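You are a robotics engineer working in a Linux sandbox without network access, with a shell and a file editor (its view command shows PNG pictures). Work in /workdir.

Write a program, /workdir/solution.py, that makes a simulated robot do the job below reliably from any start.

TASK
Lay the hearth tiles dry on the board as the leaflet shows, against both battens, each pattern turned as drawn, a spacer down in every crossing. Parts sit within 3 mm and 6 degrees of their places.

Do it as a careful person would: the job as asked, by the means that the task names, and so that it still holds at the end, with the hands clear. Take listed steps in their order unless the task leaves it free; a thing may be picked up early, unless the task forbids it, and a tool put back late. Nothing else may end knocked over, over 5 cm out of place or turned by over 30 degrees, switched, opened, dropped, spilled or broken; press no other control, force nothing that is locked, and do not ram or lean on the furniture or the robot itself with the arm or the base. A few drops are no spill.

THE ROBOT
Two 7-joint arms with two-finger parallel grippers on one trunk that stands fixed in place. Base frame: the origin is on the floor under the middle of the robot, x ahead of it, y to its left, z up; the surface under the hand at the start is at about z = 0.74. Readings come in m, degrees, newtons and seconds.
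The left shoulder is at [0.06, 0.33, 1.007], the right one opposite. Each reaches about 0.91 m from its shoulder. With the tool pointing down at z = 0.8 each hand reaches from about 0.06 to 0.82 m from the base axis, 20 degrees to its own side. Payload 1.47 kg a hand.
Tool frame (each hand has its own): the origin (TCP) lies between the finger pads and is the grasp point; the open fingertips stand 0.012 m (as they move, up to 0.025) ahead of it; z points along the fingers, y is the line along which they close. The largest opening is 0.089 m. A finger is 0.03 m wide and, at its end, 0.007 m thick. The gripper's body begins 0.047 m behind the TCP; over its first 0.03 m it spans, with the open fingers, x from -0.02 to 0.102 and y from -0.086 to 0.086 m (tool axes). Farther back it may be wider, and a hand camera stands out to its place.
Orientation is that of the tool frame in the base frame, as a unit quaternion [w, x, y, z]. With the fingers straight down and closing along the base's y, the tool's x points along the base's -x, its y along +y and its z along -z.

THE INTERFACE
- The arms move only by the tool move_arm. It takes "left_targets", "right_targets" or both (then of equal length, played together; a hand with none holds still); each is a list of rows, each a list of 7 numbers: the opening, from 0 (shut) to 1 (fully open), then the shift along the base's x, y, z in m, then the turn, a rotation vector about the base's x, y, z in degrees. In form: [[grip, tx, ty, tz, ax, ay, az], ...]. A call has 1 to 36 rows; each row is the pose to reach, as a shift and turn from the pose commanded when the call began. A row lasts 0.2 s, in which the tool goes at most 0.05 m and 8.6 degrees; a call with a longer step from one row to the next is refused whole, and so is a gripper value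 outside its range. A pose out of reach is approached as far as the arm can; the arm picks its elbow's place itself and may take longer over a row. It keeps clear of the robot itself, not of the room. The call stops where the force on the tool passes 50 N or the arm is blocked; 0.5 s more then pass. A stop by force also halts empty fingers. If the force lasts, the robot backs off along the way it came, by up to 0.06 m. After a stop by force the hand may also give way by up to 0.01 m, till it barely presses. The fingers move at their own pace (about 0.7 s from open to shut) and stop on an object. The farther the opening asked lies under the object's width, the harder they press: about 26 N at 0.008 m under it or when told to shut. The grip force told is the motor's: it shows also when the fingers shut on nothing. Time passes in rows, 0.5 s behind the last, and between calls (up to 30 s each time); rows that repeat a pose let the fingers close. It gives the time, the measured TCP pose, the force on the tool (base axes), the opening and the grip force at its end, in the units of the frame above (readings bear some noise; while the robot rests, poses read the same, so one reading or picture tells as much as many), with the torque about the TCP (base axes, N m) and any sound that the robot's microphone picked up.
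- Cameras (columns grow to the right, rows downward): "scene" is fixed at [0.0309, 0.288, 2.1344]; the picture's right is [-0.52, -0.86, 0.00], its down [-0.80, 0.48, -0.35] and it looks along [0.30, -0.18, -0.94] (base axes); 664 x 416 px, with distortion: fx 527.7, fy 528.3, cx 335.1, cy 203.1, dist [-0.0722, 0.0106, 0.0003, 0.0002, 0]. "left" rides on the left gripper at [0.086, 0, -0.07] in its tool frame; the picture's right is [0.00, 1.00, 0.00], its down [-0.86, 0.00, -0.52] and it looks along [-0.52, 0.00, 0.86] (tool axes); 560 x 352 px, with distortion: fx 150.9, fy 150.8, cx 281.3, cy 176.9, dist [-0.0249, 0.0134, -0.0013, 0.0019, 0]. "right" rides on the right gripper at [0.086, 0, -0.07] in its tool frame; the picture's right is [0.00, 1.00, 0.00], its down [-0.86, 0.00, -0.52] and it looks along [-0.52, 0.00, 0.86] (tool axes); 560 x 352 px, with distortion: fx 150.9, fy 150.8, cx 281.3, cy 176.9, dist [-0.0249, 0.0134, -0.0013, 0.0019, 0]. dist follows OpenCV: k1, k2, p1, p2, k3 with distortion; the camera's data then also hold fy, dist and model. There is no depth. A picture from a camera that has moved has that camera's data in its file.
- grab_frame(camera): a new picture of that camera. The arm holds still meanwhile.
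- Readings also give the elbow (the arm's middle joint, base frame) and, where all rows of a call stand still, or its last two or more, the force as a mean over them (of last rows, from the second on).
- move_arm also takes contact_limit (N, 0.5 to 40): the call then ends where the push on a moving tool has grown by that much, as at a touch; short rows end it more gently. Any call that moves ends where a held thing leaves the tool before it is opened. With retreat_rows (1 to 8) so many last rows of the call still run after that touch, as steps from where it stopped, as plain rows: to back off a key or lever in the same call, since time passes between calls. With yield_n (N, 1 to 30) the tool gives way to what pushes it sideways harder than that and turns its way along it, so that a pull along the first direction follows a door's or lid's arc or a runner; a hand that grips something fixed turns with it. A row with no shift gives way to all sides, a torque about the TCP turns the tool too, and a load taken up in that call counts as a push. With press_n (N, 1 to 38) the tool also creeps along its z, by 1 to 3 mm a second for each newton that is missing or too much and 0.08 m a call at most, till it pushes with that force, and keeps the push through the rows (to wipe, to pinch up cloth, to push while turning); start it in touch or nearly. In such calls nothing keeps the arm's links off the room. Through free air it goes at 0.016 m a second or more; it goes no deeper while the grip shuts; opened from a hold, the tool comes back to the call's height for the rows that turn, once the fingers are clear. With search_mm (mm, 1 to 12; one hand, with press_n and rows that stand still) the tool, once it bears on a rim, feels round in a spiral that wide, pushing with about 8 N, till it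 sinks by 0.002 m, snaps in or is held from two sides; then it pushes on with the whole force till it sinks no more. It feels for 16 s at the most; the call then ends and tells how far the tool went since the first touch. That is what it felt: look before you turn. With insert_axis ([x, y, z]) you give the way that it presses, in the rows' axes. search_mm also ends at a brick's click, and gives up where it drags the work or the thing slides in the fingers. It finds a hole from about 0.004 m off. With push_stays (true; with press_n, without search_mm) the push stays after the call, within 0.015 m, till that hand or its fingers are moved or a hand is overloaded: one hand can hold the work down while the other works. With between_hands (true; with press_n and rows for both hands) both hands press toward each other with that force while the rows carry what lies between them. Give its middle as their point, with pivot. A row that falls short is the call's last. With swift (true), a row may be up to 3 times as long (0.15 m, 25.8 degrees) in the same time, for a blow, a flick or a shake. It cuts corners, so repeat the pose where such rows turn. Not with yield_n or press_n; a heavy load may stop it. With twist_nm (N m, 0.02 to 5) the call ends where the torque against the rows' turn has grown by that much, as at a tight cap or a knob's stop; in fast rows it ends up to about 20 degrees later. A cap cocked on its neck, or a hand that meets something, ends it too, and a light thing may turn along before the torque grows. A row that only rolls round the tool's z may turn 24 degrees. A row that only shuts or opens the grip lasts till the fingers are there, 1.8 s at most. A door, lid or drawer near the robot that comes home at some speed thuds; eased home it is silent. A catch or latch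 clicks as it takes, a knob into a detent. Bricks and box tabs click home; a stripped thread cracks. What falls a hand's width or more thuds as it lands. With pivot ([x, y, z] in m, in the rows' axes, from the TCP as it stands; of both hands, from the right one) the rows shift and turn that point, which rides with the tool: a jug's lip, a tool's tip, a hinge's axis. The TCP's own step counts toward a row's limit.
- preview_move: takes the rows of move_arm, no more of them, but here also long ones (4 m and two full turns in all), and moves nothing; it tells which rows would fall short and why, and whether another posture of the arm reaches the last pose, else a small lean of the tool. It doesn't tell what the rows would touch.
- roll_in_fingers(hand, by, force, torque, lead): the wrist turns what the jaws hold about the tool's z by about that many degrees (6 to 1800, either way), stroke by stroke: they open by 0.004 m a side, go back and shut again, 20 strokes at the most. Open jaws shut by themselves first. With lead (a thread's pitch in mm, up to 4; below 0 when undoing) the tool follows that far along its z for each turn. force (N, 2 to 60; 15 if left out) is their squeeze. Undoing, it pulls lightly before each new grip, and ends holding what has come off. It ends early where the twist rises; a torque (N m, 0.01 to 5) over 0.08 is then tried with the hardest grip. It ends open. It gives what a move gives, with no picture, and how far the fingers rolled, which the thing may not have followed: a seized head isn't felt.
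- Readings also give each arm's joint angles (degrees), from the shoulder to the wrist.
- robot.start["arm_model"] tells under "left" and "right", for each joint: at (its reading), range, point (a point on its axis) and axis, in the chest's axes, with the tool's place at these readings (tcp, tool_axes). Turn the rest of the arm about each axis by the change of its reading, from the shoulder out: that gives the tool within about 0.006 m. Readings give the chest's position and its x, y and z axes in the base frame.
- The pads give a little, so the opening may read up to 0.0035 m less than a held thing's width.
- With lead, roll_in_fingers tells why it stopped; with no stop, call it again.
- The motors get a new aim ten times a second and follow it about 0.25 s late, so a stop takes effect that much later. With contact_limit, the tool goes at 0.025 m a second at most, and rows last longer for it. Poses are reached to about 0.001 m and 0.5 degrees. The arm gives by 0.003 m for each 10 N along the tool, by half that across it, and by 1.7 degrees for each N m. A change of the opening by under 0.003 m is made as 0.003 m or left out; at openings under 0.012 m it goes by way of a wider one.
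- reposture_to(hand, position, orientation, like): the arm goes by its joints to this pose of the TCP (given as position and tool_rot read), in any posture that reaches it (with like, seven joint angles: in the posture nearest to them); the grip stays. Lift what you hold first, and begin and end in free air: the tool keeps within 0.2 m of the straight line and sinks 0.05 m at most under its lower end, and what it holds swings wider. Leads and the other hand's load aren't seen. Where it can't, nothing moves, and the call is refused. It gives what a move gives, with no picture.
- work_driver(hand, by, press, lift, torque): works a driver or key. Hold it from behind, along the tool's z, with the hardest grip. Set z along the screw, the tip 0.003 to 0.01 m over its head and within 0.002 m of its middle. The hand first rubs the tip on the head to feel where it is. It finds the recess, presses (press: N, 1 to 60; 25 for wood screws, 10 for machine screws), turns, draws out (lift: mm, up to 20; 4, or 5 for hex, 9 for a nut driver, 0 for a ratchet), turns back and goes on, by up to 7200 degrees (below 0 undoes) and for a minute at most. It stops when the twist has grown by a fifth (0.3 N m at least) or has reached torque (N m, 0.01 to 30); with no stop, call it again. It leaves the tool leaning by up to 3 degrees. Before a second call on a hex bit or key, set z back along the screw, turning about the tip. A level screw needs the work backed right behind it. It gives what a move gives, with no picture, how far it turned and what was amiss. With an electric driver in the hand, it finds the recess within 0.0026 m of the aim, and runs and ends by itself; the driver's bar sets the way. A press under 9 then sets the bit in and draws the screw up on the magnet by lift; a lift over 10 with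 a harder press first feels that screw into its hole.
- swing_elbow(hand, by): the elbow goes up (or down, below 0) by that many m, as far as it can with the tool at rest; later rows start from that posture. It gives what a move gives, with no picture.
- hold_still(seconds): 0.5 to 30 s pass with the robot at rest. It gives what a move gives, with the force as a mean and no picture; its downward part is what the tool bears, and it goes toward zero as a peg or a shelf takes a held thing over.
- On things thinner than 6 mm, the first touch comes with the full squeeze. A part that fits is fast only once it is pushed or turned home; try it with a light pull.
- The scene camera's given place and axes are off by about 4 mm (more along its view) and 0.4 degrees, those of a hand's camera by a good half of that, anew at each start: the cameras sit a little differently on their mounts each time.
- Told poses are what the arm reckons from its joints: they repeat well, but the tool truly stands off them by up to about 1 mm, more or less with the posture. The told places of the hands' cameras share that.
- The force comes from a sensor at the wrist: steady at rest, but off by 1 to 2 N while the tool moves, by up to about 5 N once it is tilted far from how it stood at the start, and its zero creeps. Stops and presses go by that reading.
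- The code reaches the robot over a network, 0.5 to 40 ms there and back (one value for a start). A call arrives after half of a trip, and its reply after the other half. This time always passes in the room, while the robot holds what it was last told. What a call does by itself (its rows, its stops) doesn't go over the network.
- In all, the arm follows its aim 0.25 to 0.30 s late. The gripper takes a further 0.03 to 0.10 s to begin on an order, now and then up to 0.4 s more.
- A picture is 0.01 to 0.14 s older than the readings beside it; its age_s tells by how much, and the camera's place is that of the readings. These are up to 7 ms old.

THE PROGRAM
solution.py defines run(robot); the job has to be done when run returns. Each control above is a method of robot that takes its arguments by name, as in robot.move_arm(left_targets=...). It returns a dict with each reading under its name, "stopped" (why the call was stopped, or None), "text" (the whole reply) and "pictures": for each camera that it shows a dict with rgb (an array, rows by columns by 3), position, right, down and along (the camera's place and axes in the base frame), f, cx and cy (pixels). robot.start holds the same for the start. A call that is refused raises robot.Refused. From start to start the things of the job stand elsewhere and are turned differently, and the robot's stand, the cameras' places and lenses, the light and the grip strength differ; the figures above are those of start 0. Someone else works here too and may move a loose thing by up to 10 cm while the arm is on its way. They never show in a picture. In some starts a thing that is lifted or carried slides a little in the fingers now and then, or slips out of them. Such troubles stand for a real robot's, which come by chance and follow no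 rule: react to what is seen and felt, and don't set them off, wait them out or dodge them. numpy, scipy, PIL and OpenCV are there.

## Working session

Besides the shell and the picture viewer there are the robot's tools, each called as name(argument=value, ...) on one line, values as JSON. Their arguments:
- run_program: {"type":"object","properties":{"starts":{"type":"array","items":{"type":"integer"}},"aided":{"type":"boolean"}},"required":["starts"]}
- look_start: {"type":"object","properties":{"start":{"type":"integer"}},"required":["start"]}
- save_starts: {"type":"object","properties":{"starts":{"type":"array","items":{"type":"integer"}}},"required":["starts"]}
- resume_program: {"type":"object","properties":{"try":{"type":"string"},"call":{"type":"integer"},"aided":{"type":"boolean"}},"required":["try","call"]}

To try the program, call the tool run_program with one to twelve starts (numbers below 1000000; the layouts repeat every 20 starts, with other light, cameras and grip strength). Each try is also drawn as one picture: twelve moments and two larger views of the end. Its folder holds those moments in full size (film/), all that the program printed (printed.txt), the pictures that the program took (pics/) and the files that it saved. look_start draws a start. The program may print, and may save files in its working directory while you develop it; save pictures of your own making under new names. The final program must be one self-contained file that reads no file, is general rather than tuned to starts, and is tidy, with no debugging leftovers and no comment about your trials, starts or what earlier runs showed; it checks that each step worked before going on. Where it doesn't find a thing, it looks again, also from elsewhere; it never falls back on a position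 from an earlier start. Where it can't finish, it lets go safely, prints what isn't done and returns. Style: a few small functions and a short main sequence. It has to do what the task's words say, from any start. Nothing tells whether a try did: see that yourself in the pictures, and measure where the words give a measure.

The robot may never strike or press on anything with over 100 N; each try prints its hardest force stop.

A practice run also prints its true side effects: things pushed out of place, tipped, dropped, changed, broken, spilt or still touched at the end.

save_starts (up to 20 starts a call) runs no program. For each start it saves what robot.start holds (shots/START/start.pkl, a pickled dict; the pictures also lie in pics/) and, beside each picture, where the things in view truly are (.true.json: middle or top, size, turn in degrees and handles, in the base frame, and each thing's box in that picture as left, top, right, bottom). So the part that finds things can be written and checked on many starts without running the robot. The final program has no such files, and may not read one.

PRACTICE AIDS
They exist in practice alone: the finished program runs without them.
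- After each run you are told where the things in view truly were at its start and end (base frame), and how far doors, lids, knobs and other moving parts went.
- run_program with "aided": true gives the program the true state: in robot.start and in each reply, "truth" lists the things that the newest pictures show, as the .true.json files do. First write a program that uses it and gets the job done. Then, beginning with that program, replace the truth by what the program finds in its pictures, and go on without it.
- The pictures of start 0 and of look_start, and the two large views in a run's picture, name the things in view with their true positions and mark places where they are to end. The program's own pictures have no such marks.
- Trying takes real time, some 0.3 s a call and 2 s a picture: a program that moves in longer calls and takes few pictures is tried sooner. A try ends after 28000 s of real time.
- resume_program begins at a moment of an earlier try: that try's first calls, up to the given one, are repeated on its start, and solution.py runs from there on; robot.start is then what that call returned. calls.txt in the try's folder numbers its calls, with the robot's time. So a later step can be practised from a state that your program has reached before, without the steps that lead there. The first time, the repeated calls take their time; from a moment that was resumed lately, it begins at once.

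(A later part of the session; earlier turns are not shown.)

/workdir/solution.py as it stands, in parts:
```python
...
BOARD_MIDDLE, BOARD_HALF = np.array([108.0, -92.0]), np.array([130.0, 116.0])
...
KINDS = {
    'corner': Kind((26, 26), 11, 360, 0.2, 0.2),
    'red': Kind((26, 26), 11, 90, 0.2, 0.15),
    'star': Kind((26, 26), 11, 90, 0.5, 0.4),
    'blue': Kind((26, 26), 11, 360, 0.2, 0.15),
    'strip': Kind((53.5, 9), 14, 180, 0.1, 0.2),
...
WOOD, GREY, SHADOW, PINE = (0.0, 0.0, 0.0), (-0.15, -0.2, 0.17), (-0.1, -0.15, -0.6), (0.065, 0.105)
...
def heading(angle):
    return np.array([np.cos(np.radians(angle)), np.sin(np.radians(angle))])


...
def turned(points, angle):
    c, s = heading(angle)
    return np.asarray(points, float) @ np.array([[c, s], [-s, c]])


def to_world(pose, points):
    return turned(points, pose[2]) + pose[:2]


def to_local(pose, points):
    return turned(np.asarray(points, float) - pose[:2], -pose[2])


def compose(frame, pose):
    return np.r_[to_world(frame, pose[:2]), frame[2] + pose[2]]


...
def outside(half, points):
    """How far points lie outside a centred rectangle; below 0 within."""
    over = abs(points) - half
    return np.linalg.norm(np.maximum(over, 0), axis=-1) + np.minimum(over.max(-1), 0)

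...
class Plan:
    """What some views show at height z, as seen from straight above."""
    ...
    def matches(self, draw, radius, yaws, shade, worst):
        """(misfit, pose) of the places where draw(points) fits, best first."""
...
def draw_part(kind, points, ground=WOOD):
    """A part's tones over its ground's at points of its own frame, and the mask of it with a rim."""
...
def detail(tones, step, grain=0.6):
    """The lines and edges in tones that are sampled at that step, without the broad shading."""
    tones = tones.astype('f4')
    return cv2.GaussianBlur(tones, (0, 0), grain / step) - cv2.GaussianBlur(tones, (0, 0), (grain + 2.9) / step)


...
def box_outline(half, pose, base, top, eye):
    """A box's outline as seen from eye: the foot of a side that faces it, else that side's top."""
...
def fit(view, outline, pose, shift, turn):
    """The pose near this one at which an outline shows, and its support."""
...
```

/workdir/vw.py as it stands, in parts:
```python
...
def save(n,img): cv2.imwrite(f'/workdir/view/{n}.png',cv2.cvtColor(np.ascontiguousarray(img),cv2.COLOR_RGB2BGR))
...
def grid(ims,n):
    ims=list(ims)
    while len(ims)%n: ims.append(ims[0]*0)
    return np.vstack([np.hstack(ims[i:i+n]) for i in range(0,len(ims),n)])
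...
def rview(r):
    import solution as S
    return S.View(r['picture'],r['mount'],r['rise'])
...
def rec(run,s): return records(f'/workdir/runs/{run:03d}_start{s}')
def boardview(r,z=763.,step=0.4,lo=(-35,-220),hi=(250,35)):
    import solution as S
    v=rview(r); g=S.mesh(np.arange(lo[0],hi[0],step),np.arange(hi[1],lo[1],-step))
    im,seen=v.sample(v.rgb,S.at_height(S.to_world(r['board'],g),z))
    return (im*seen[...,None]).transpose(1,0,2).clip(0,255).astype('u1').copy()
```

```bash
cd /workdir; grep -v "find_board\|  choice" runs/022_start0/log.txt | cut -c1-260
```

```text
[11] survey [571.91 153.79 270.29] {'corner': 4, 'red': 4, 'star': 2, 'blue': 2, 'strip': 2, 'spacer': 6}
[29] gauge left 0.20 [ 1.67 -0.95  2.01 -0.01 -0.21 -0.1 ] [568.38 154.85 270.37] 0.95
[48] gauge right 0.30 [-0.33  0.65 -0.14 -0.08  0.04 -0.  ] [568.75 153.8  270.34] 0.97
[65] survey [568.98 154.53 270.32] {'corner': 4, 'red': 4, 'star': 2, 'blue': 2, 'strip': 2, 'spacer': 6}
[65] corner [ 26. -26.   0.]
[92]   LAID [-0. -0.] 0.00 0.13 true [-0.4  0.5]
[92] red [ 81.3 -26.    0. ]
[121]   LAID [-1.2  0. ] 1.20 0.47 true [-1.  -0.1]
[121] red [136.6 -26.    0. ]
[133]   UNFOLD right [170.5, -52.0, -124.2, 97.7, -49.5, 58.7, -116.3]
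[149]   LAID [-1.8 -0. ] 1.20 0.49 true [-0.7  0.1]
[152]   DRAG right red [-0.01  1.8 ]
[154]   LAID [-1.8 -0. ] 1.20 0.51 true [0.3 0.1]
[157]   DRAG right red [-0.01  1.8 ]
[159]   LAID [-1.2 -0. ] 1.20 0.52 true [0.3 0.1]
[159] corner [191.9 -26.  -90. ]
[166]   board right [ 1.37 -2.04  0.27] 0.93 42
[184]   LAID [-1.81  0.6 ] 0.00 0.25 true [-0.4  0.4]
[187]   DRAG right corner [0.59 1.81]
[189]   LAID [-1.8  1.2] 0.00 0.26 true [-0.4  0.4]
[192]   DRAG right corner [1.19 1.81]
[194]   LAID [-1.2  1.2] 0.00 0.26 true [0.6 0.4]
[194] star [ 26.  -81.3   0. ]
[206]   UNFOLD left [146.0, -35.5, -117.8, 126.9, -46.4, 45.1, 149.6]
[223]   LAID [-0.6  0. ] 0.00 0.15 true [-0.1  0.2]
[223] blue [ 81.3 -81.3   0. ]
[249]   push right 1 0 0 from 6.81 0.00 0.26 STOPPED
[251]   LAID [-1.18  2.4 ] 0.00 0.33 true [-0.7  2.6]
[254]   DRAG right blue [2.39 1.2 ]
[256]   LAID [ 0.6  -0.61] 0.00 0.25 true [0.2 0.5]
[256] blue [136.6 -81.3 180. ]
[266]   board left [-1.7  -1.56  0.06] 1.00 53
[285]   LAID [-0.61  0.01] 0.00 0.33 true [-0.5  1. ]
[285] star [191.9 -81.3   0. ]
[295]   board right [ 1.66  0.53 -0.12] 0.80 45
[302]   board right [ 0.92  1.59 -0.21] 1.00 29
[314]   LAID [-1.2 -0. ] 0.00 0.21 true [-1.1  0.1]
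[314] spacer [ 53.65 -53.65   0.  ]
[325]   crossing [0. 0.] -0.50 0.06
[329]   insert 0 (0, 0) 0.40
[335]   SEATED (array([0.31, 0.9 ]), np.float64(0.0)) 0.47 -0.60
[335] spacer [108.95 -53.65   0.  ]
[344]   crossing [-0.3 -0.3] 0.00 0.07
[348]   insert 0 (0, 0) 9.50
[350]   insert 1 (0.8, 0) 0.40
[356]   SEATED (array([ 0.3, -0.3]), np.float64(0.0)) 0.50 -0.90
[356] spacer [164.25 -53.65   0.  ]
[365]   crossing [ 0.3 -0. ] 1.00 0.04
[369]   insert 0 (0, 0) 1.10
[370]   UNFOLD left [-100.9, -44.3, 129.3, 101.5, 41.0, 54.8, -78.0]
[376]   SEATED (array([0.9, 0.9]), np.float64(0.0)) 0.47 -0.60
[376] corner [  26.  -136.6   90. ]
[403]   LAID [-1.79  1.81] 0.00 0.28 true [0.3 0.9]
[406]   DRAG left corner [1.8 1.8]
[408]   LAID [ 0.59 -1.21] 0.00 0.24 true [ 0.3 -0.1]
[408] red [  81.3 -136.6    0. ]
[408]   UNFOLD right [-121.3, 72.7, 132.1, 141.7, -45.9, 99.4, -89.2]
[420]   board right [ 1.58 -0.   -0.13] 0.89 37
[439]   LAID [-1.8 -1.2] 1.20 0.48 true [-0.5  0.3]
[442]   DRAG right red [-1.21  1.8 ]
[444]   LAID [ 1.2  -0.61] 0.00 0.65 true [1.5 1.2]
[444] red [ 136.6 -136.6    0. ]
[457]   UNFOLD left [173.1, -30.0, -130.3, 124.1, -35.5, 41.2, 157.2]
[475]   LAID [-0.61 -0.6 ] 0.00 0.52 true [-0.1  0.6]
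[475] corner [ 191.9 -136.6  180. ]
[475]   UNFOLD right [-122.0, 72.3, 132.2, 142.0, -45.7, 98.7, -89.6]
[487]   board right [1.07 0.   0.01] 0.71 24
[506]   LAID [-2.4 -1.2] 0.00 0.35 true [-0.9  0.8]
[509]   DRAG right corner [-1.21  2.39]
[511]   LAID [ 0.61 -0.01] 0.00 0.33 true [2.1 0.8]
[511] spacer [  53.65 -108.95    0.  ]
[520]   board left [-1.58 -0.47  0.16] 0.94 54
[520]   crossing [-0.6 -0.6] -1.50 0.11
[524]   insert 0 (0, 0) 9.60
[532]   insert 4 (0, -0.7) 0.70
[533]   UNFOLD left [136.7, -57.5, -99.1, 124.9, -66.7, 65.4, -17.8]
[539]   SEATED (array([0.9 , 0.29]), np.float64(6.0)) 0.46 -0.50
[539] spacer [ 108.95 -108.95    0.  ]
[549]   board right [ 1.7   0.38 -0.26] 0.98 42
[549]   crossing [-0.3 -0.3] 0.00 0.06
[554]   insert 0 (0, 0) 0.30
[562]   SEATED (array([-0.3, -0.3]), np.float64(6.0)) 0.51 -0.90
[562] spacer [ 164.25 -108.95    0.  ]
[572]   board left [-1.56 -0.    0.11] 1.00 37
[572]   crossing [-0.  -0.6] -1.00 0.15
[576]   insert 0 (0, 0) 9.70
[584]   insert 4 (0, -0.7) 0.80
[590]   SEATED (array([0.3, 0.3]), np.float64(6.0)) 0.49 -0.60
[590] strip [  53.5 -172.2    0. ]
[606] TROUBLE the left hand did not get through
[610] TROUBLE the left hand did not get through
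[614] TROUBLE the left hand did not get through
[618] TROUBLE the left hand did not get through
[624]   push left 0 0 0 from 1.97 0.00 0.61 STOPPED
[629] TROUBLE the left hand did not get through
[636]   push left 0 0 0 from 2.50 -0.00 0.57 STOPPED
[643]   push left 1 0 0 from 14.49 -1.20 0.62 STOPPED
[645]   LAID [-0.7  -0.26] 1.20 0.57 
[645] strip [ 162.  -172.2    0. ]
[662]   push left 0 0 0 from 3.57 0.00 0.55 STOPPED
[669]   push left 1 0 0 from 14.81 -1.20 0.58 STOPPED
[671]   LAID [-5.44 13.56] 0.00 0.71 
[674]   DRAG left strip [13.53  5.5 ]
[676]   LAID [ 1.34 -1.13] 1.20 0.67 
[679]   DRAG left strip [-1.12 -1.34]
[681]   LAID [ 0.99 -0.78] 0.00 0.60 
[683]   CHECK corner [1.21 1.19] 0.00 0.40 true [-0.4  0.5]
[685]   CHECK red [0. 0.] inf 0.40 true [-0.1 -0.2]
[687]   CHECK red [0. 0.] inf 0.40 true [0.3 0.1]
[689]   CHECK corner [-1.19  1.81] 0.00 0.39 true [0.5 0.5]
[692]   DRAG left corner [1.8 1.2]
[694]   CHECK corner [-1.19  1.21] 0.00 0.39 true [0.5 0.5]
[696]   CHECK star [0.  0.6] 0.00 0.27 true [-0.1  0.3]
[698]   CHECK blue [0.6 0.6] 0.00 0.47 true [0.2 0.6]
[700]   CHECK blue [0.01 1.2 ] 0.00 0.46 true [0.5 0.9]
[702]   CHECK star [-1.2   0.61] 0.00 0.28 true [-1.2  1.2]
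[704]   CHECK spacer [ 0.9  -0.31] 7.20 0.42 
[706]   CHECK spacer [ 0.89 -0.91] 7.20 0.42 
[708]   CHECK spacer [ 0.89 -0.91] 7.20 0.45 true [0.  0.7]
[710]   CHECK corner [ 1.2  -0.61] 0.00 0.44 true [ 0.3 -0.1]
[710]   UNFOLD left [133.2, 10.1, -95.3, 138.8, 14.9, 43.2, 72.2]
[716]   CHECK red [0. 0.] inf 0.44 true [1.7 1.2]
[718]   CHECK red [0. 0.] inf 0.44 true [-0.2  0.5]
[720]   CHECK corner [2.41 2.39] 1.20 0.42 true [1.2 0.9]
[723]   DRAG left corner [ 2.4 -2.4]
[725]   CHECK corner [-3.61 -1.78] 1.20 0.41 true [-2.9 -0.2]
[728]   DRAG left corner [-1.8  3.6]
[730]   CHECK corner [1.81 2.39] 1.20 0.41 true [0.1 0.8]
[732]   CHECK spacer [-0.91 -0.89] 0.00 0.42 true [ 0.8 -0.3]
[734]   CHECK spacer [-1.5   0.31] 7.20 0.45 
[736]   CHECK spacer [-1.5  -0.29] 0.00 0.43 true [-0.7  0.4]
[738]   CHECK strip [-2.15 -0.24] 1.20 0.57 
[741]   DRAG left strip [-0.25  2.15]
[743]   CHECK strip [-1.55 -0.24] 1.20 0.57 
[745]   CHECK strip [ 0.85 -0.26] 0.00 0.60 
[745] AMISS [Part(kind='red', pose=array([ 81.3, -26. ,   0. ]), base=752.0, tilt=(0.0, 0.0)), Part(kind='red', pose=array([136.6, -26. ,   0. ]), base=752.0, tilt=(0.0, 0.0)), Part(kind='red', pose=array([  81.3, -136.6,    0. ]), base=752.0, tilt=(0.0, 0.0))
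```

```bash
cd /workdir && grep -v "find_board\|  choice\|  board\|CHECK\|SEATED\|UNFOLD\|  LAID" runs/022_start1/log.txt | cut -c1-330; grep -c UNFOLD runs/022_start1/log.txt; cat > t7.py <<'EOF'
from vw import *
from solution import *
ims=[]
for s in (0,1):
    R=rec(22,s); ims.append(boardview([r for r in R if r['label']=='end'][0],763.,0.5))
R=[r for r in rec(22,0) if r['kind']=='strip' and r['label']=='landed']
for r in (R[0],R[6],R[8],R[10]): ims.append(boardview(r,766.,0.5))
save('a',np.clip(grid(ims,3)*1.4,0,255).astype('u1'))
EOF
python t7.py
```

```text
[11] survey [617.04  86.4  268.49] {'corner': 4, 'red': 4, 'star': 2, 'blue': 2, 'strip': 2, 'spacer': 6}
[29] gauge left 0.00 [ 2.05  0.05 -0.55 -0.03  0.11 -0.24] [619.66  84.78 268.32] 0.95
[48] gauge right -0.50 [ 1.49 -0.67  3.12 -0.11 -0.04 -0.03] [619.15  85.02 268.45] 0.98
[65] survey [619.02  86.07 268.4 ] {'corner': 4, 'red': 4, 'star': 2, 'blue': 2, 'strip': 2, 'spacer': 6}
[65] corner [ 26. -26.   0.]
[94]   DRAG left corner [0.6  1.84]
[99]   DRAG left corner [0.6  1.84]
[101] red [ 81.3 -26.    0. ]
[132]   DRAG left red [-0.56  2.38]
[134] red [136.6 -26.    0. ]
[161] corner [191.9 -26.  -90. ]
[191]   DRAG right corner [1.25 2.39]
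[196]   DRAG right corner [1.25 2.39]
[201]   DRAG right corner [1.24 1.79]
[206]   DRAG right corner [1.25 1.78]
[206] TROUBLE the corner part does not go home
[223]   DRAG right corner [1.23 1.77]
[225] star [ 26.  -81.3   0. ]
[235]   down 6.20 52.10
[252] blue [ 81.3 -81.3   0. ]
[280] blue [136.6 -81.3 180. ]
[288] STOP stopped in row 16 (left hand): the held thing left the tool; the commanded pose is now the measured one
[288] TROUBLE the left hand did not get through
[295]   lies [(0.21, [599.0, 145.0, 30.0], 740, [-1.0, 0.0]), (0.21, [599.0, 145.0, 30.0], 740, [-1.0, 0.0]), (0.67, [621.0, 133.0, 90.0], 740, [3.0, -1.0])] [('blue half', [599, 146, 745], 31.0, 0)]
[326]   DRAG left blue [0.03 1.76]
[328] star [191.9 -81.3   0. ]
[355] spacer [ 53.65 -53.65   0.  ]
[364]   crossing [0.26 1.21] 1.00 0.15
[368]   insert 0 (0, 0) 9.40
[416] TROUBLE the spacer does not go into its crossing
[436] survey [618.99  85.77 268.39] {'corner': 2, 'red': 2, 'star': 0, 'blue': 0, 'strip': 2, 'spacer': 6}
[445]   crossing [0.9  0.02] 1.00 0.14
[449]   insert 0 (0, 0) 0.70
[455] spacer [108.95 -53.65   0.  ]
[464]   crossing [ 0.01 -0.3 ] -0.50 0.13
[468]   insert 0 (0, 0) 9.20
[474]   insert 3 (0, 0.7) 2.00
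[480] spacer [164.25 -53.65   0.  ]
[489]   crossing [-1.8  -0.05] 1.00 0.16
[493]   insert 0 (0, 0) 11.10
[531]   insert 19 (-0.8, 1.4) 2.10
[537] corner [  26.  -136.6   90. ]
[566] red [  81.3 -136.6    0. ]
[598]   DRAG right red [-2.36  1.2 ]
[600] red [ 136.6 -136.6    0. ]
[633]   DRAG left red [-1.16  2.38]
[635] corner [ 191.9 -136.6  180. ]
[665]   DRAG right corner [-2.37  1.8 ]
[670]   DRAG right corner [ 1.23 -1.8 ]
[675]   DRAG right corner [-1.77  1.8 ]
[680]   DRAG right corner [ 1.23 -1.2 ]
[680] TROUBLE the corner part does not go home
[697]   DRAG right corner [ 0.6  -1.79]
[702]   DRAG right corner [-1.8   1.82]
[707]   DRAG right corner [ 1.2  -1.78]
[712]   DRAG right corner [-1.8   1.22]
[712] TROUBLE the corner part does not go home
[729]   DRAG right corner [-2.43  0.63]
[734]   DRAG right corner [ 1.77 -2.37]
[739]   DRAG right corner [-1.23  1.23]
[741] spacer [  53.65 -108.95    0.  ]
[751]   crossing [ 0.61 -0.28] -0.50 0.11
[755]   insert 0 (0, 0) 8.70
[757]   insert 1 (0.8, 0) -0.30
[763] spacer [ 108.95 -108.95    0.  ]
[772]   crossing [-0.29 -0.31] -1.00 0.11
[776]   insert 0 (0, 0) 9.70
[784]   insert 4 (0, -0.7) 0.50
[790] spacer [ 164.25 -108.95    0.  ]
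[799]   crossing [ 0.02 -0.6 ] 1.50 0.14
[803]   insert 0 (0, 0) 9.60
[839]   insert 18 (0.8, -1.4) 0.40
[846] strip [  53.5 -172.2    0. ]
[871]   push left 1 0 0 from 14.20 -1.20 0.62 STOPPED
[876]   DRAG left strip [2.35 0.7 ]
[878] strip [ 162.  -172.2    0. ]
[897]   push right 0 0 0 from 2.85 0.00 0.58 STOPPED
[901] TROUBLE the right hand did not get through
[905] TROUBLE the right hand did not get through
[909] TROUBLE the right hand did not get through
[915]   push right 0 0 0 from 0.81 0.00 0.59 STOPPED
[919] TROUBLE the right hand did not get through
[925]   push right 0 0 0 from 0.09 0.00 0.60 STOPPED
[929] TROUBLE the right hand did not get through
[933] TROUBLE the right hand did not get through
[933] GAVE UP the right hand did not get through
2
```

View /workdir/view/a.png

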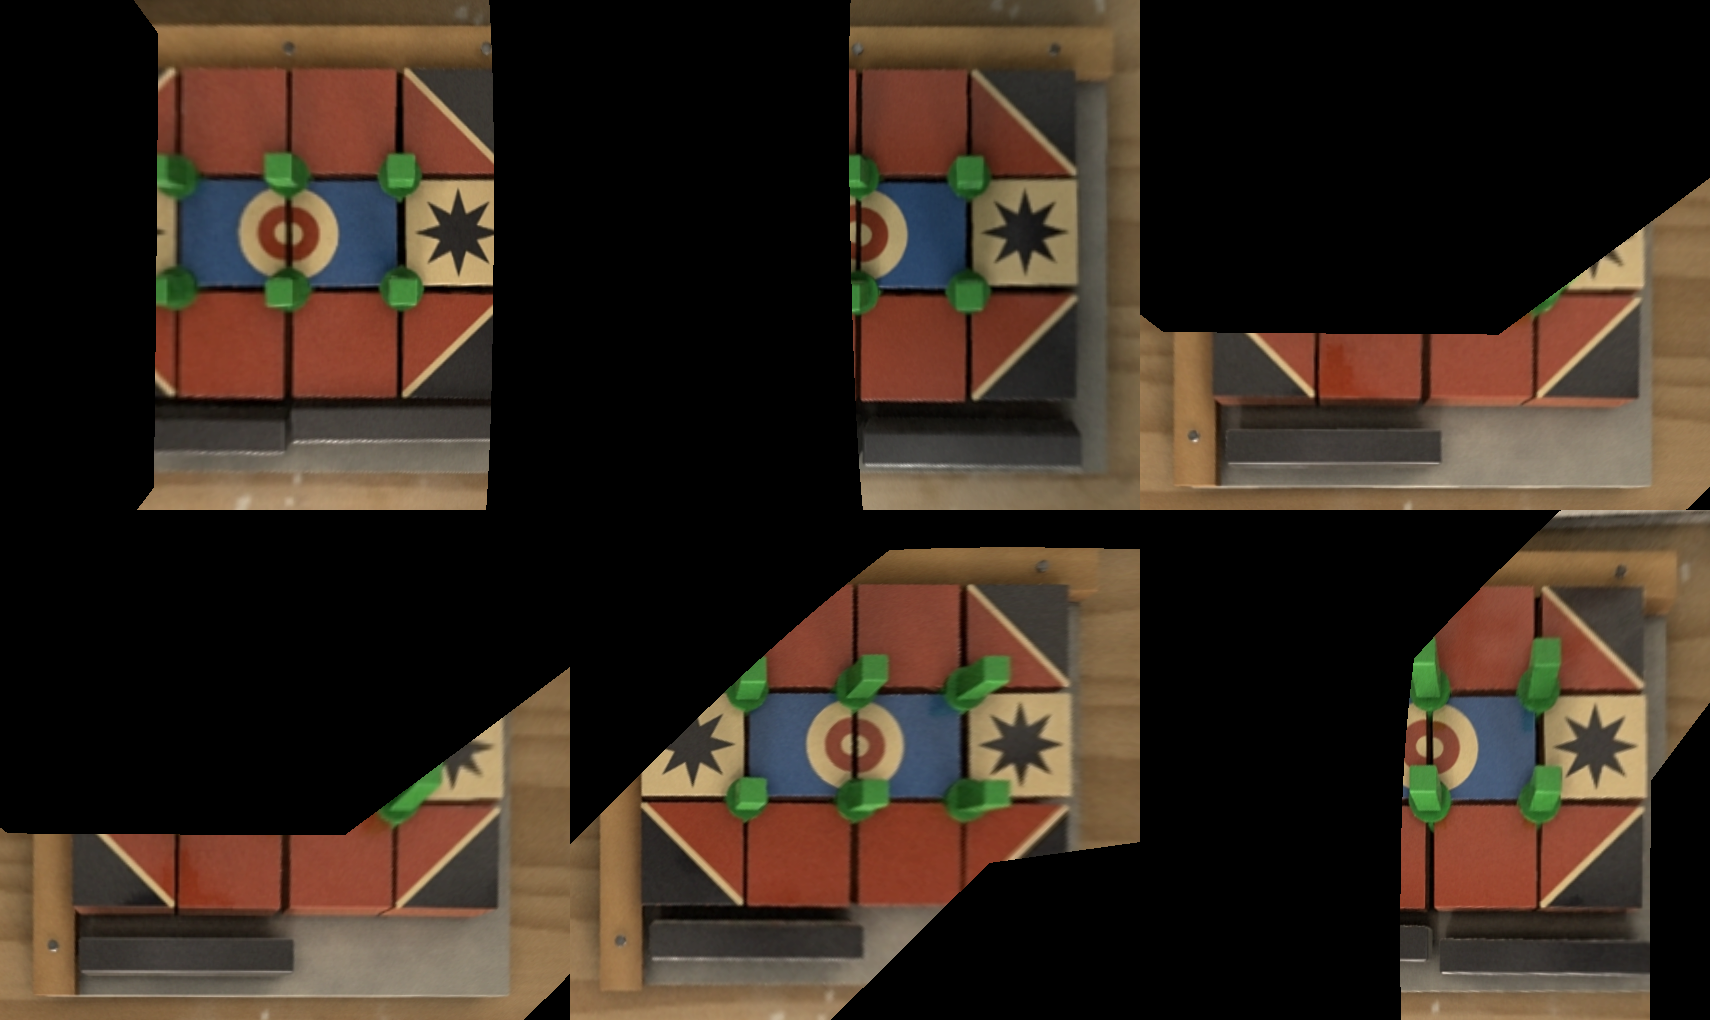

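```bash
cd /workdir && cat > t7.py <<'EOF'
from vw import *
from solution import *
np.set_printoptions(precision=1, suppress=True, linewidth=200)
R=[r for r in rec(22,0) if r['kind']=='strip']
for i,r in enumerate(R): print(i,r['call'],r['label'],r['pose'],r['place'],to_local(r['board'],rview(r).eye[:2]),round(rview(r).eye[2]))
ims=[]
for i in (2,8,10,14,15):
    r=R[i]; im=np.clip(boardview(r,766.,0.2,(-25,-215),(245,-155))*1.6,0,255).astype('u1').copy()
    if r['place'] is not None:
        p=(to_world(r['place'],np.array([53.5,9])*[[1,1],[1,-1],[-1,-1],[-1,1]])-(-25,-155))*(1,-1)/0.2
        for q in p: cv2.drawMarker(im,tuple(map(int,q)),(255,255,0),cv2.MARKER_CROSS,10)
    ims.append(im)
save('a',grid(ims,1))
EOF
python t7.py; grep -n "" runs/022_start0/calls.txt | sed -n 600,606p
```

```text
0 593 inspect [247.  -61.4  92.3] [247.  -61.4  92.3] [ 242.1 -326.9] 888
1 598 held [  61.5 -188.2  180. ] [  61.5 -188.2  180. ] [ 146.7 -190.4] 869
2 604 landed [  61.5 -188.2  180. ] [  55.9 -185.5  180. ] [  60.6 -215.3] 888
3 608 landed [  55.9 -185.5  180. ] [  55.6 -185.9  180. ] [  53.8 -213.4] 889
4 612 landed [  55.6 -185.9  180. ] [  55.4 -185.6  180. ] [  53.3 -213.3] 889
5 616 landed [  55.4 -185.6  180. ] [  55.7 -186.   180. ] [  52.8 -213.8] 888
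6 620 landed [  55.7 -186.   180. ] [  55.5 -185.7  180. ] [  52.5 -213.3] 889
7 627 landed [  53.5 -185.7  180. ] [  56.3 -184.9  180. ] [  27.7 -185.2] 888
8 632 landed [  56.3 -184.9  180. ] [  56.  -184.6  180. ] [  53.4 -211.4] 888
9 639 landed [  53.5 -184.6  180. ] [  56.2 -185.6  178.8] [  27.2 -184.3] 888
10 645 landed [  56.2 -172.2  180. ] [  54.2 -171.9  178.8] [  26.3 -141.5] 917
11 647 inspect [270.8 415.2  25. ] [270.8 415.2  25. ] [-281.  -319.3] 887
12 652 held [ 170.  -188.2    0. ] [ 170.  -188.2    0. ] [ 255.1 -191. ] 868
13 658 landed [ 170.  -188.2    0. ] [ 165.6 -185.5    0. ] [ 168.9 -215.2] 888
14 665 landed [ 162.  -185.5    0. ] [ 165.9 -185.9   -1.2] [ 135.4 -185.5] 888
15 671 landed [ 165.9 -172.2    0. ] [ 167.4 -185.8    0. ] [ 136.2 -141. ] 917
16 676 landed [ 167.4 -185.8    0. ] [ 160.7 -171.1    1.2] [ 139.2 -155.9] 918
17 681 landed [ 160.7 -171.1    1.2] [ 161.  -171.4    0. ] [ 131.6 -140.8] 918
18 738 landed [  53.5 -172.2    0. ] [  55.7 -172.    -1.2] [  84.  -144.1] 919
19 743 landed [  53.5 -172.2    0. ] [  55.1 -172.    -1.2] [  83.1 -144.5] 918
20 745 landed [ 162.  -172.2    0. ] [ 161.2 -171.9    0. ] [ 193.  -143.7] 918
600:600 1237.6 s move_arm
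601:601 1239.0 s move_arm
602:602 1239.9 s move_arm
603:603 1242.9 s move_arm
604:604 1242.9 s grab_frame
605:605 1245.9 s move_arm
606:606 1247.6 s move_arm
```

View /workdir/view/a.png

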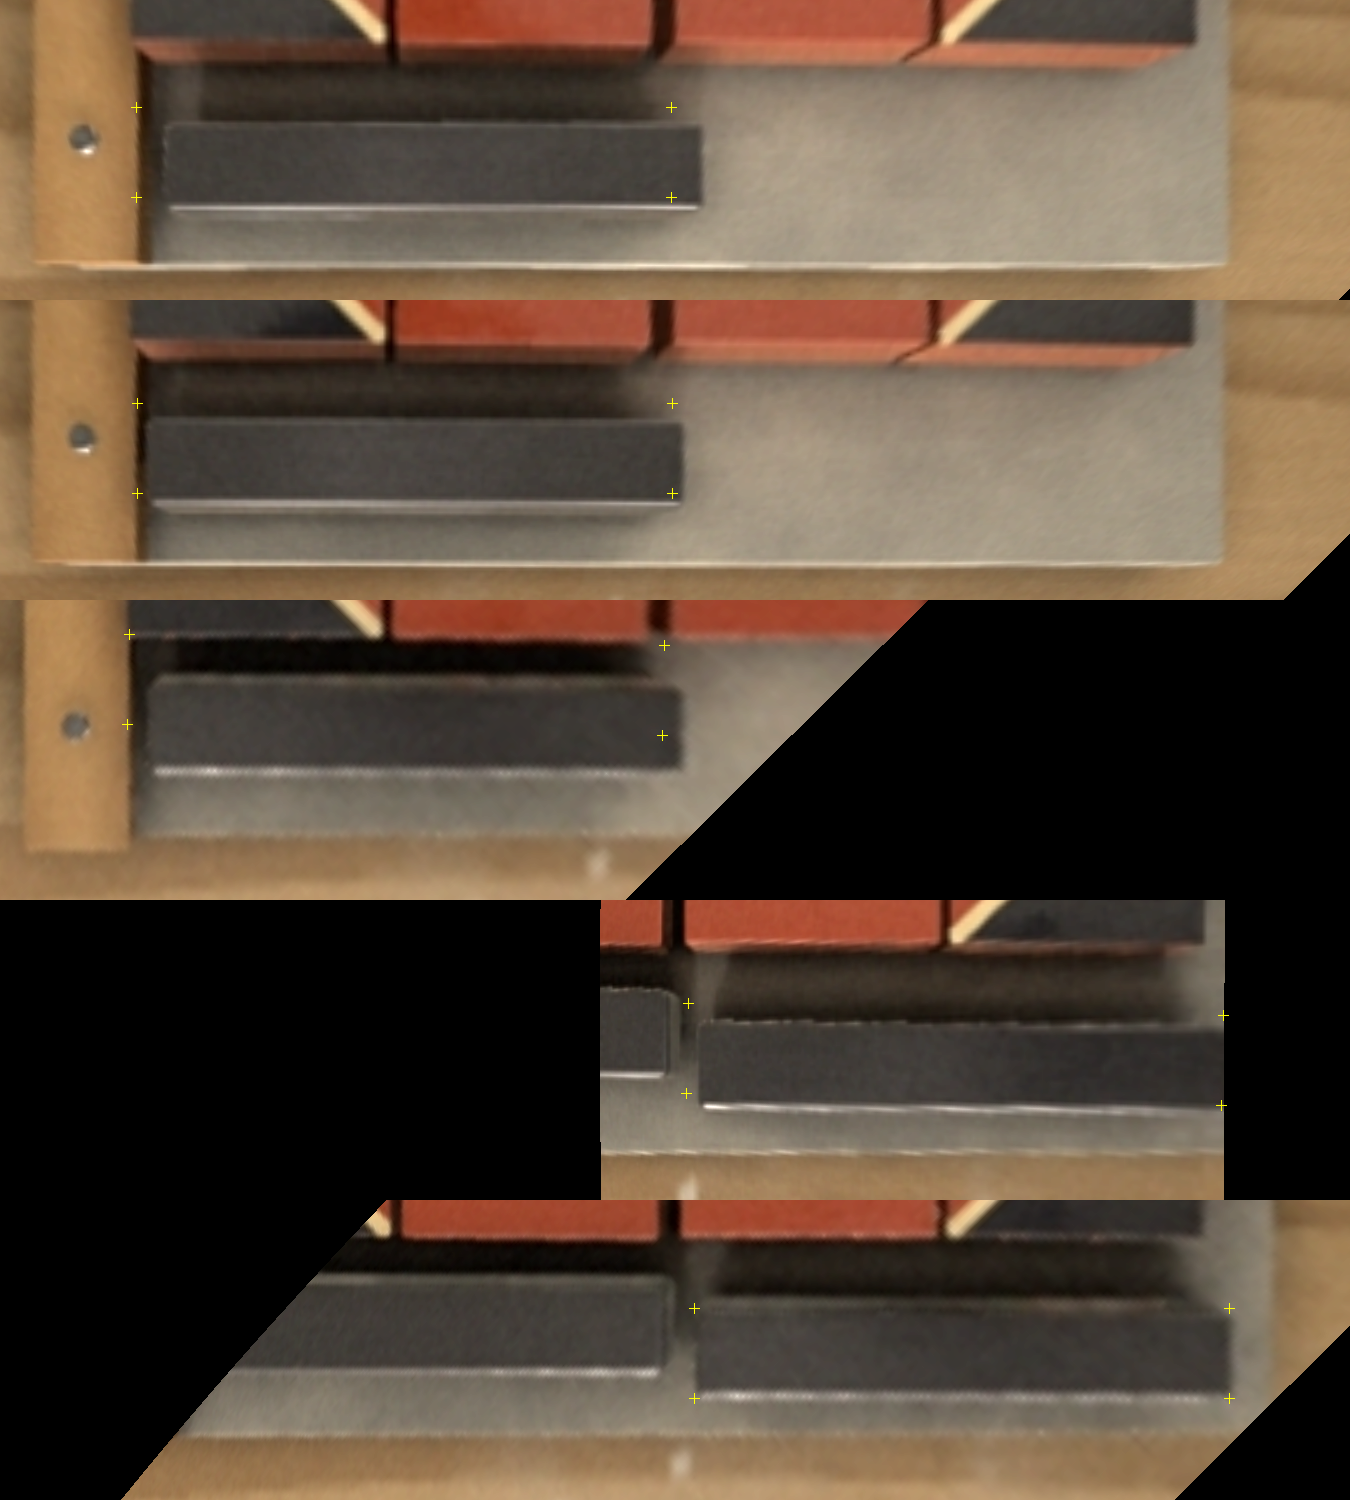

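```bash
cd /workdir && cat > t10.py <<'EOF'
from vw import *
from solution import *
import pickle, types, solution
np.set_printoptions(precision=2, suppress=True, linewidth=200)
D=[]
for s in (0,1):
    for r in rec(22,s):
        if r['label']=='landed' and r['kind'] not in ('spacer','strip'):
            B=[t for t in r['truth'] if 'board' in t['name']]
            w=compose(r['board'],r['pose'])
            t=min((t for t in r['truth'] if 'board' not in t['name'] and 'spacer' not in t['name']),key=lambda t:np.linalg.norm(np.array(t['centre'][:2])*1000-w[:2]))
            if not B: continue
            T=np.array(t['centre'][:2])*1000; M=np.array(B[0]['centre'][:2])*1000
            v=rview(r); mode='final' if len(r['laid'])>=18 else ('check' if v.eye[2]>905 else 'push')
            D.append((s,r,v,T,M,mode))
print(len(D))
def draw2(kind,points,step,free,dark):
    t,m=draw_part(kind,points,GREY); t=t.copy()
    gap=outside(KINDS[kind].half,points); over=abs(points)-KINDS[kind].half
    n=np.where((over[...,0]>over[...,1])[...,None],np.sign(points)*(1,0),np.sign(points)*(0,1))
    isfree=np.any([n@f>.5 for f in free],0) if len(free) else gap<-99
    t[(gap>0)&~isfree]=np.subtract(dark,GREY)
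    return detail(t,step),m
res={}
for s,r,v,T,M,mode in D:
    b=r['board']; kind=r['kind']; w=compose(b,r['pose']); out={}
    p=compose(b,r['place']) if r['place'] is not None else w
    out['v0']=p
    o=box_outline(KINDS[kind].half,p,763,763,v.eye); n=turned(o[:,3:],p[2]-b[2]); fr=(n[:,0]>.5)|(n[:,1]<-.5)
    out['free']=fit(v,o[fr],p,1.5,1.5)[0]; out['all']=fit(v,o,p,1.5,1.5)[0]
    free=[] if mode=='final' else [heading(0-r['pose'][2]),heading(270-r['pose'][2])]
    for name,dark in (('v2',(-.1,-.15,-1.2)),):
        plan=Plan([v],w[:2]-55,w[:2]+55,763,0.6); plan.tones=detail(plan.tones,.6)
        ms=[m for m in plan.matches(lambda q:draw2(kind,q,.6,free,dark),45,p[2]+np.arange(-2.4,2.5,1.2),0.7,0.95) if np.linalg.norm(m[1][:2]-w[:2])<12]
        out[name]=ms[0][1]; res.setdefault((mode,name+'mis',kind),[]).append([ms[0][0],0])
    for k,q in out.items():
        res.setdefault((mode,k,'world'),[]).append(turned(q[:2]-T,-b[2]))
        res.setdefault((mode,k,'rel'),[]).append(to_local(b,q[:2])-turned(T-M,-b[2])-BOARD_MIDDLE)
    res.setdefault((mode,'board','world'),[]).append(turned(to_world(b,BOARD_MIDDLE)-M,-b[2]))
for k in sorted(res):
    E=np.array(res[k]); print(k,len(E),'mean',E.mean(0),'std',E.std(0),'max',abs(E).max(0))
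EOF
python t10.py
```

```text
123
('check', 'all', 'rel') 54 mean [-0.    0.58] std [0.51 0.61] max [1.73 2.59]
('check', 'all', 'world') 54 mean [ 0.7  -0.22] std [0.66 0.65] max [1.96 1.53]
('check', 'board', 'world') 54 mean [ 0.7 -0.8] std [0.5  0.43] max [1.66 1.53]
('check', 'free', 'rel') 54 mean [0.2 0.8] std [0.35 0.62] max [0.96 1.57]
('check', 'free', 'world') 54 mean [ 0.9 -0. ] std [0.58 0.74] max [2.06 1.72]
('check', 'v0', 'rel') 54 mean [0.73 0.23] std [0.9  0.87] max [2.47 1.99]
('check', 'v0', 'world') 54 mean [ 1.43 -0.57] std [1.05 1.  ] max [3.13 2.6 ]
('check', 'v2', 'rel') 54 mean [0.42 0.42] std [0.44 0.43] max [1.43 1.18]
('check', 'v2', 'world') 54 mean [ 1.12 -0.38] std [0.68 0.59] max [2.92 1.46]
('check', 'v2mis', 'blue') 6 mean [0.23 0.  ] std [0.02 0.  ] max [0.26 0.  ]
('check', 'v2mis', 'corner') 30 mean [0.26 0.  ] std [0.03 0.  ] max [0.3 0. ]
('check', 'v2mis', 'red') 14 mean [0.41 0.  ] std [0.04 0.  ] max [0.5 0. ]
('check', 'v2mis', 'star') 4 mean [0.16 0.  ] std [0.01 0.  ] max [0.17 0.  ]
('final', 'all', 'rel') 15 mean [0.09 0.12] std [0.34 0.75] max [0.69 2.53]
('final', 'all', 'world') 15 mean [-0.18 -0.74] std [0.39 0.58] max [1.13 1.4 ]
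('final', 'board', 'world') 15 mean [-0.27 -0.86] std [0.21 0.4 ] max [0.7  1.43]
('final', 'free', 'rel') 15 mean [ 0.19 -0.67] std [0.35 1.13] max [0.87 3.38]
('final', 'free', 'world') 15 mean [-0.08 -1.53] std [0.4  1.23] max [0.99 4.74]
('final', 'v0', 'rel') 15 mean [ 0.03 -0.13] std [1.07 0.89] max [1.69 1.58]
('final', 'v0', 'world') 15 mean [-0.24 -0.99] std [1.07 1.  ] max [2.24 2.92]
('final', 'v2', 'rel') 15 mean [ 0.07 -0.17] std [0.46 0.4 ] max [0.87 1.16]
('final', 'v2', 'world') 15 mean [-0.2  -1.03] std [0.52 0.39] max [1.4  1.61]
('final', 'v2mis', 'blue') 2 mean [0.4 0. ] std [0.01 0.  ] max [0.41 0.  ]
('final', 'v2mis', 'corner') 7 mean [0.36 0.  ] std [0.02 0.  ] max [0.39 0.  ]
('final', 'v2mis', 'red') 4 mean [0.61 0.  ] std [0.03 0.  ] max [0.65 0.  ]
('final', 'v2mis', 'star') 2 mean [0.25 0.  ] std [0.01 0.  ] max [0.25 0.  ]
('push', 'all', 'rel') 54 mean [-0.04  0.55] std [0.55 0.63] max [1.09 2.38]
('push', 'all', 'world') 54 mean [ 0.75 -0.07] std [0.63 0.54] max [1.98 1.18]
('push', 'board', 'world') 54 mean [ 0.79 -0.62] std [0.73 0.49] max [2.27 2.08]
('push', 'free', 'rel') 54 mean [0.04 0.68] std [0.56 0.77] max [1.27 2.66]
('push', 'free', 'world') 54 mean [0.82 0.06] std [0.65 0.74] max [2.17 1.78]
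('push', 'v0', 'rel') 54 mean [0.15 0.41] std [0.72 0.75] max [1.73 2.58]
('push', 'v0', 'world') 54 mean [ 0.93 -0.21] std [0.83 0.7 ] max [2.72 2.75]
('push', 'v2', 'rel') 54 mean [0.05 0.49] std [0.62 0.59] max [1.44 2.26]
('push', 'v2', 'world') 54 mean [ 0.83 -0.13] std [0.7 0.5] max [2.32 1.39]
('push', 'v2mis', 'blue') 8 mean [0.15 0.  ] std [0.03 0.  ] max [0.2 0. ]
('push', 'v2mis', 'corner') 22 mean [0.17 0.  ] std [0.04 0.  ] max [0.25 0.  ]
('push', 'v2mis', 'red') 16 mean [0.23 0.  ] std [0.03 0.  ] max [0.29 0.  ]
('push', 'v2mis', 'star') 8 mean [0.11 0.  ] std [0.02 0.  ] max [0.15 0.  ]
```

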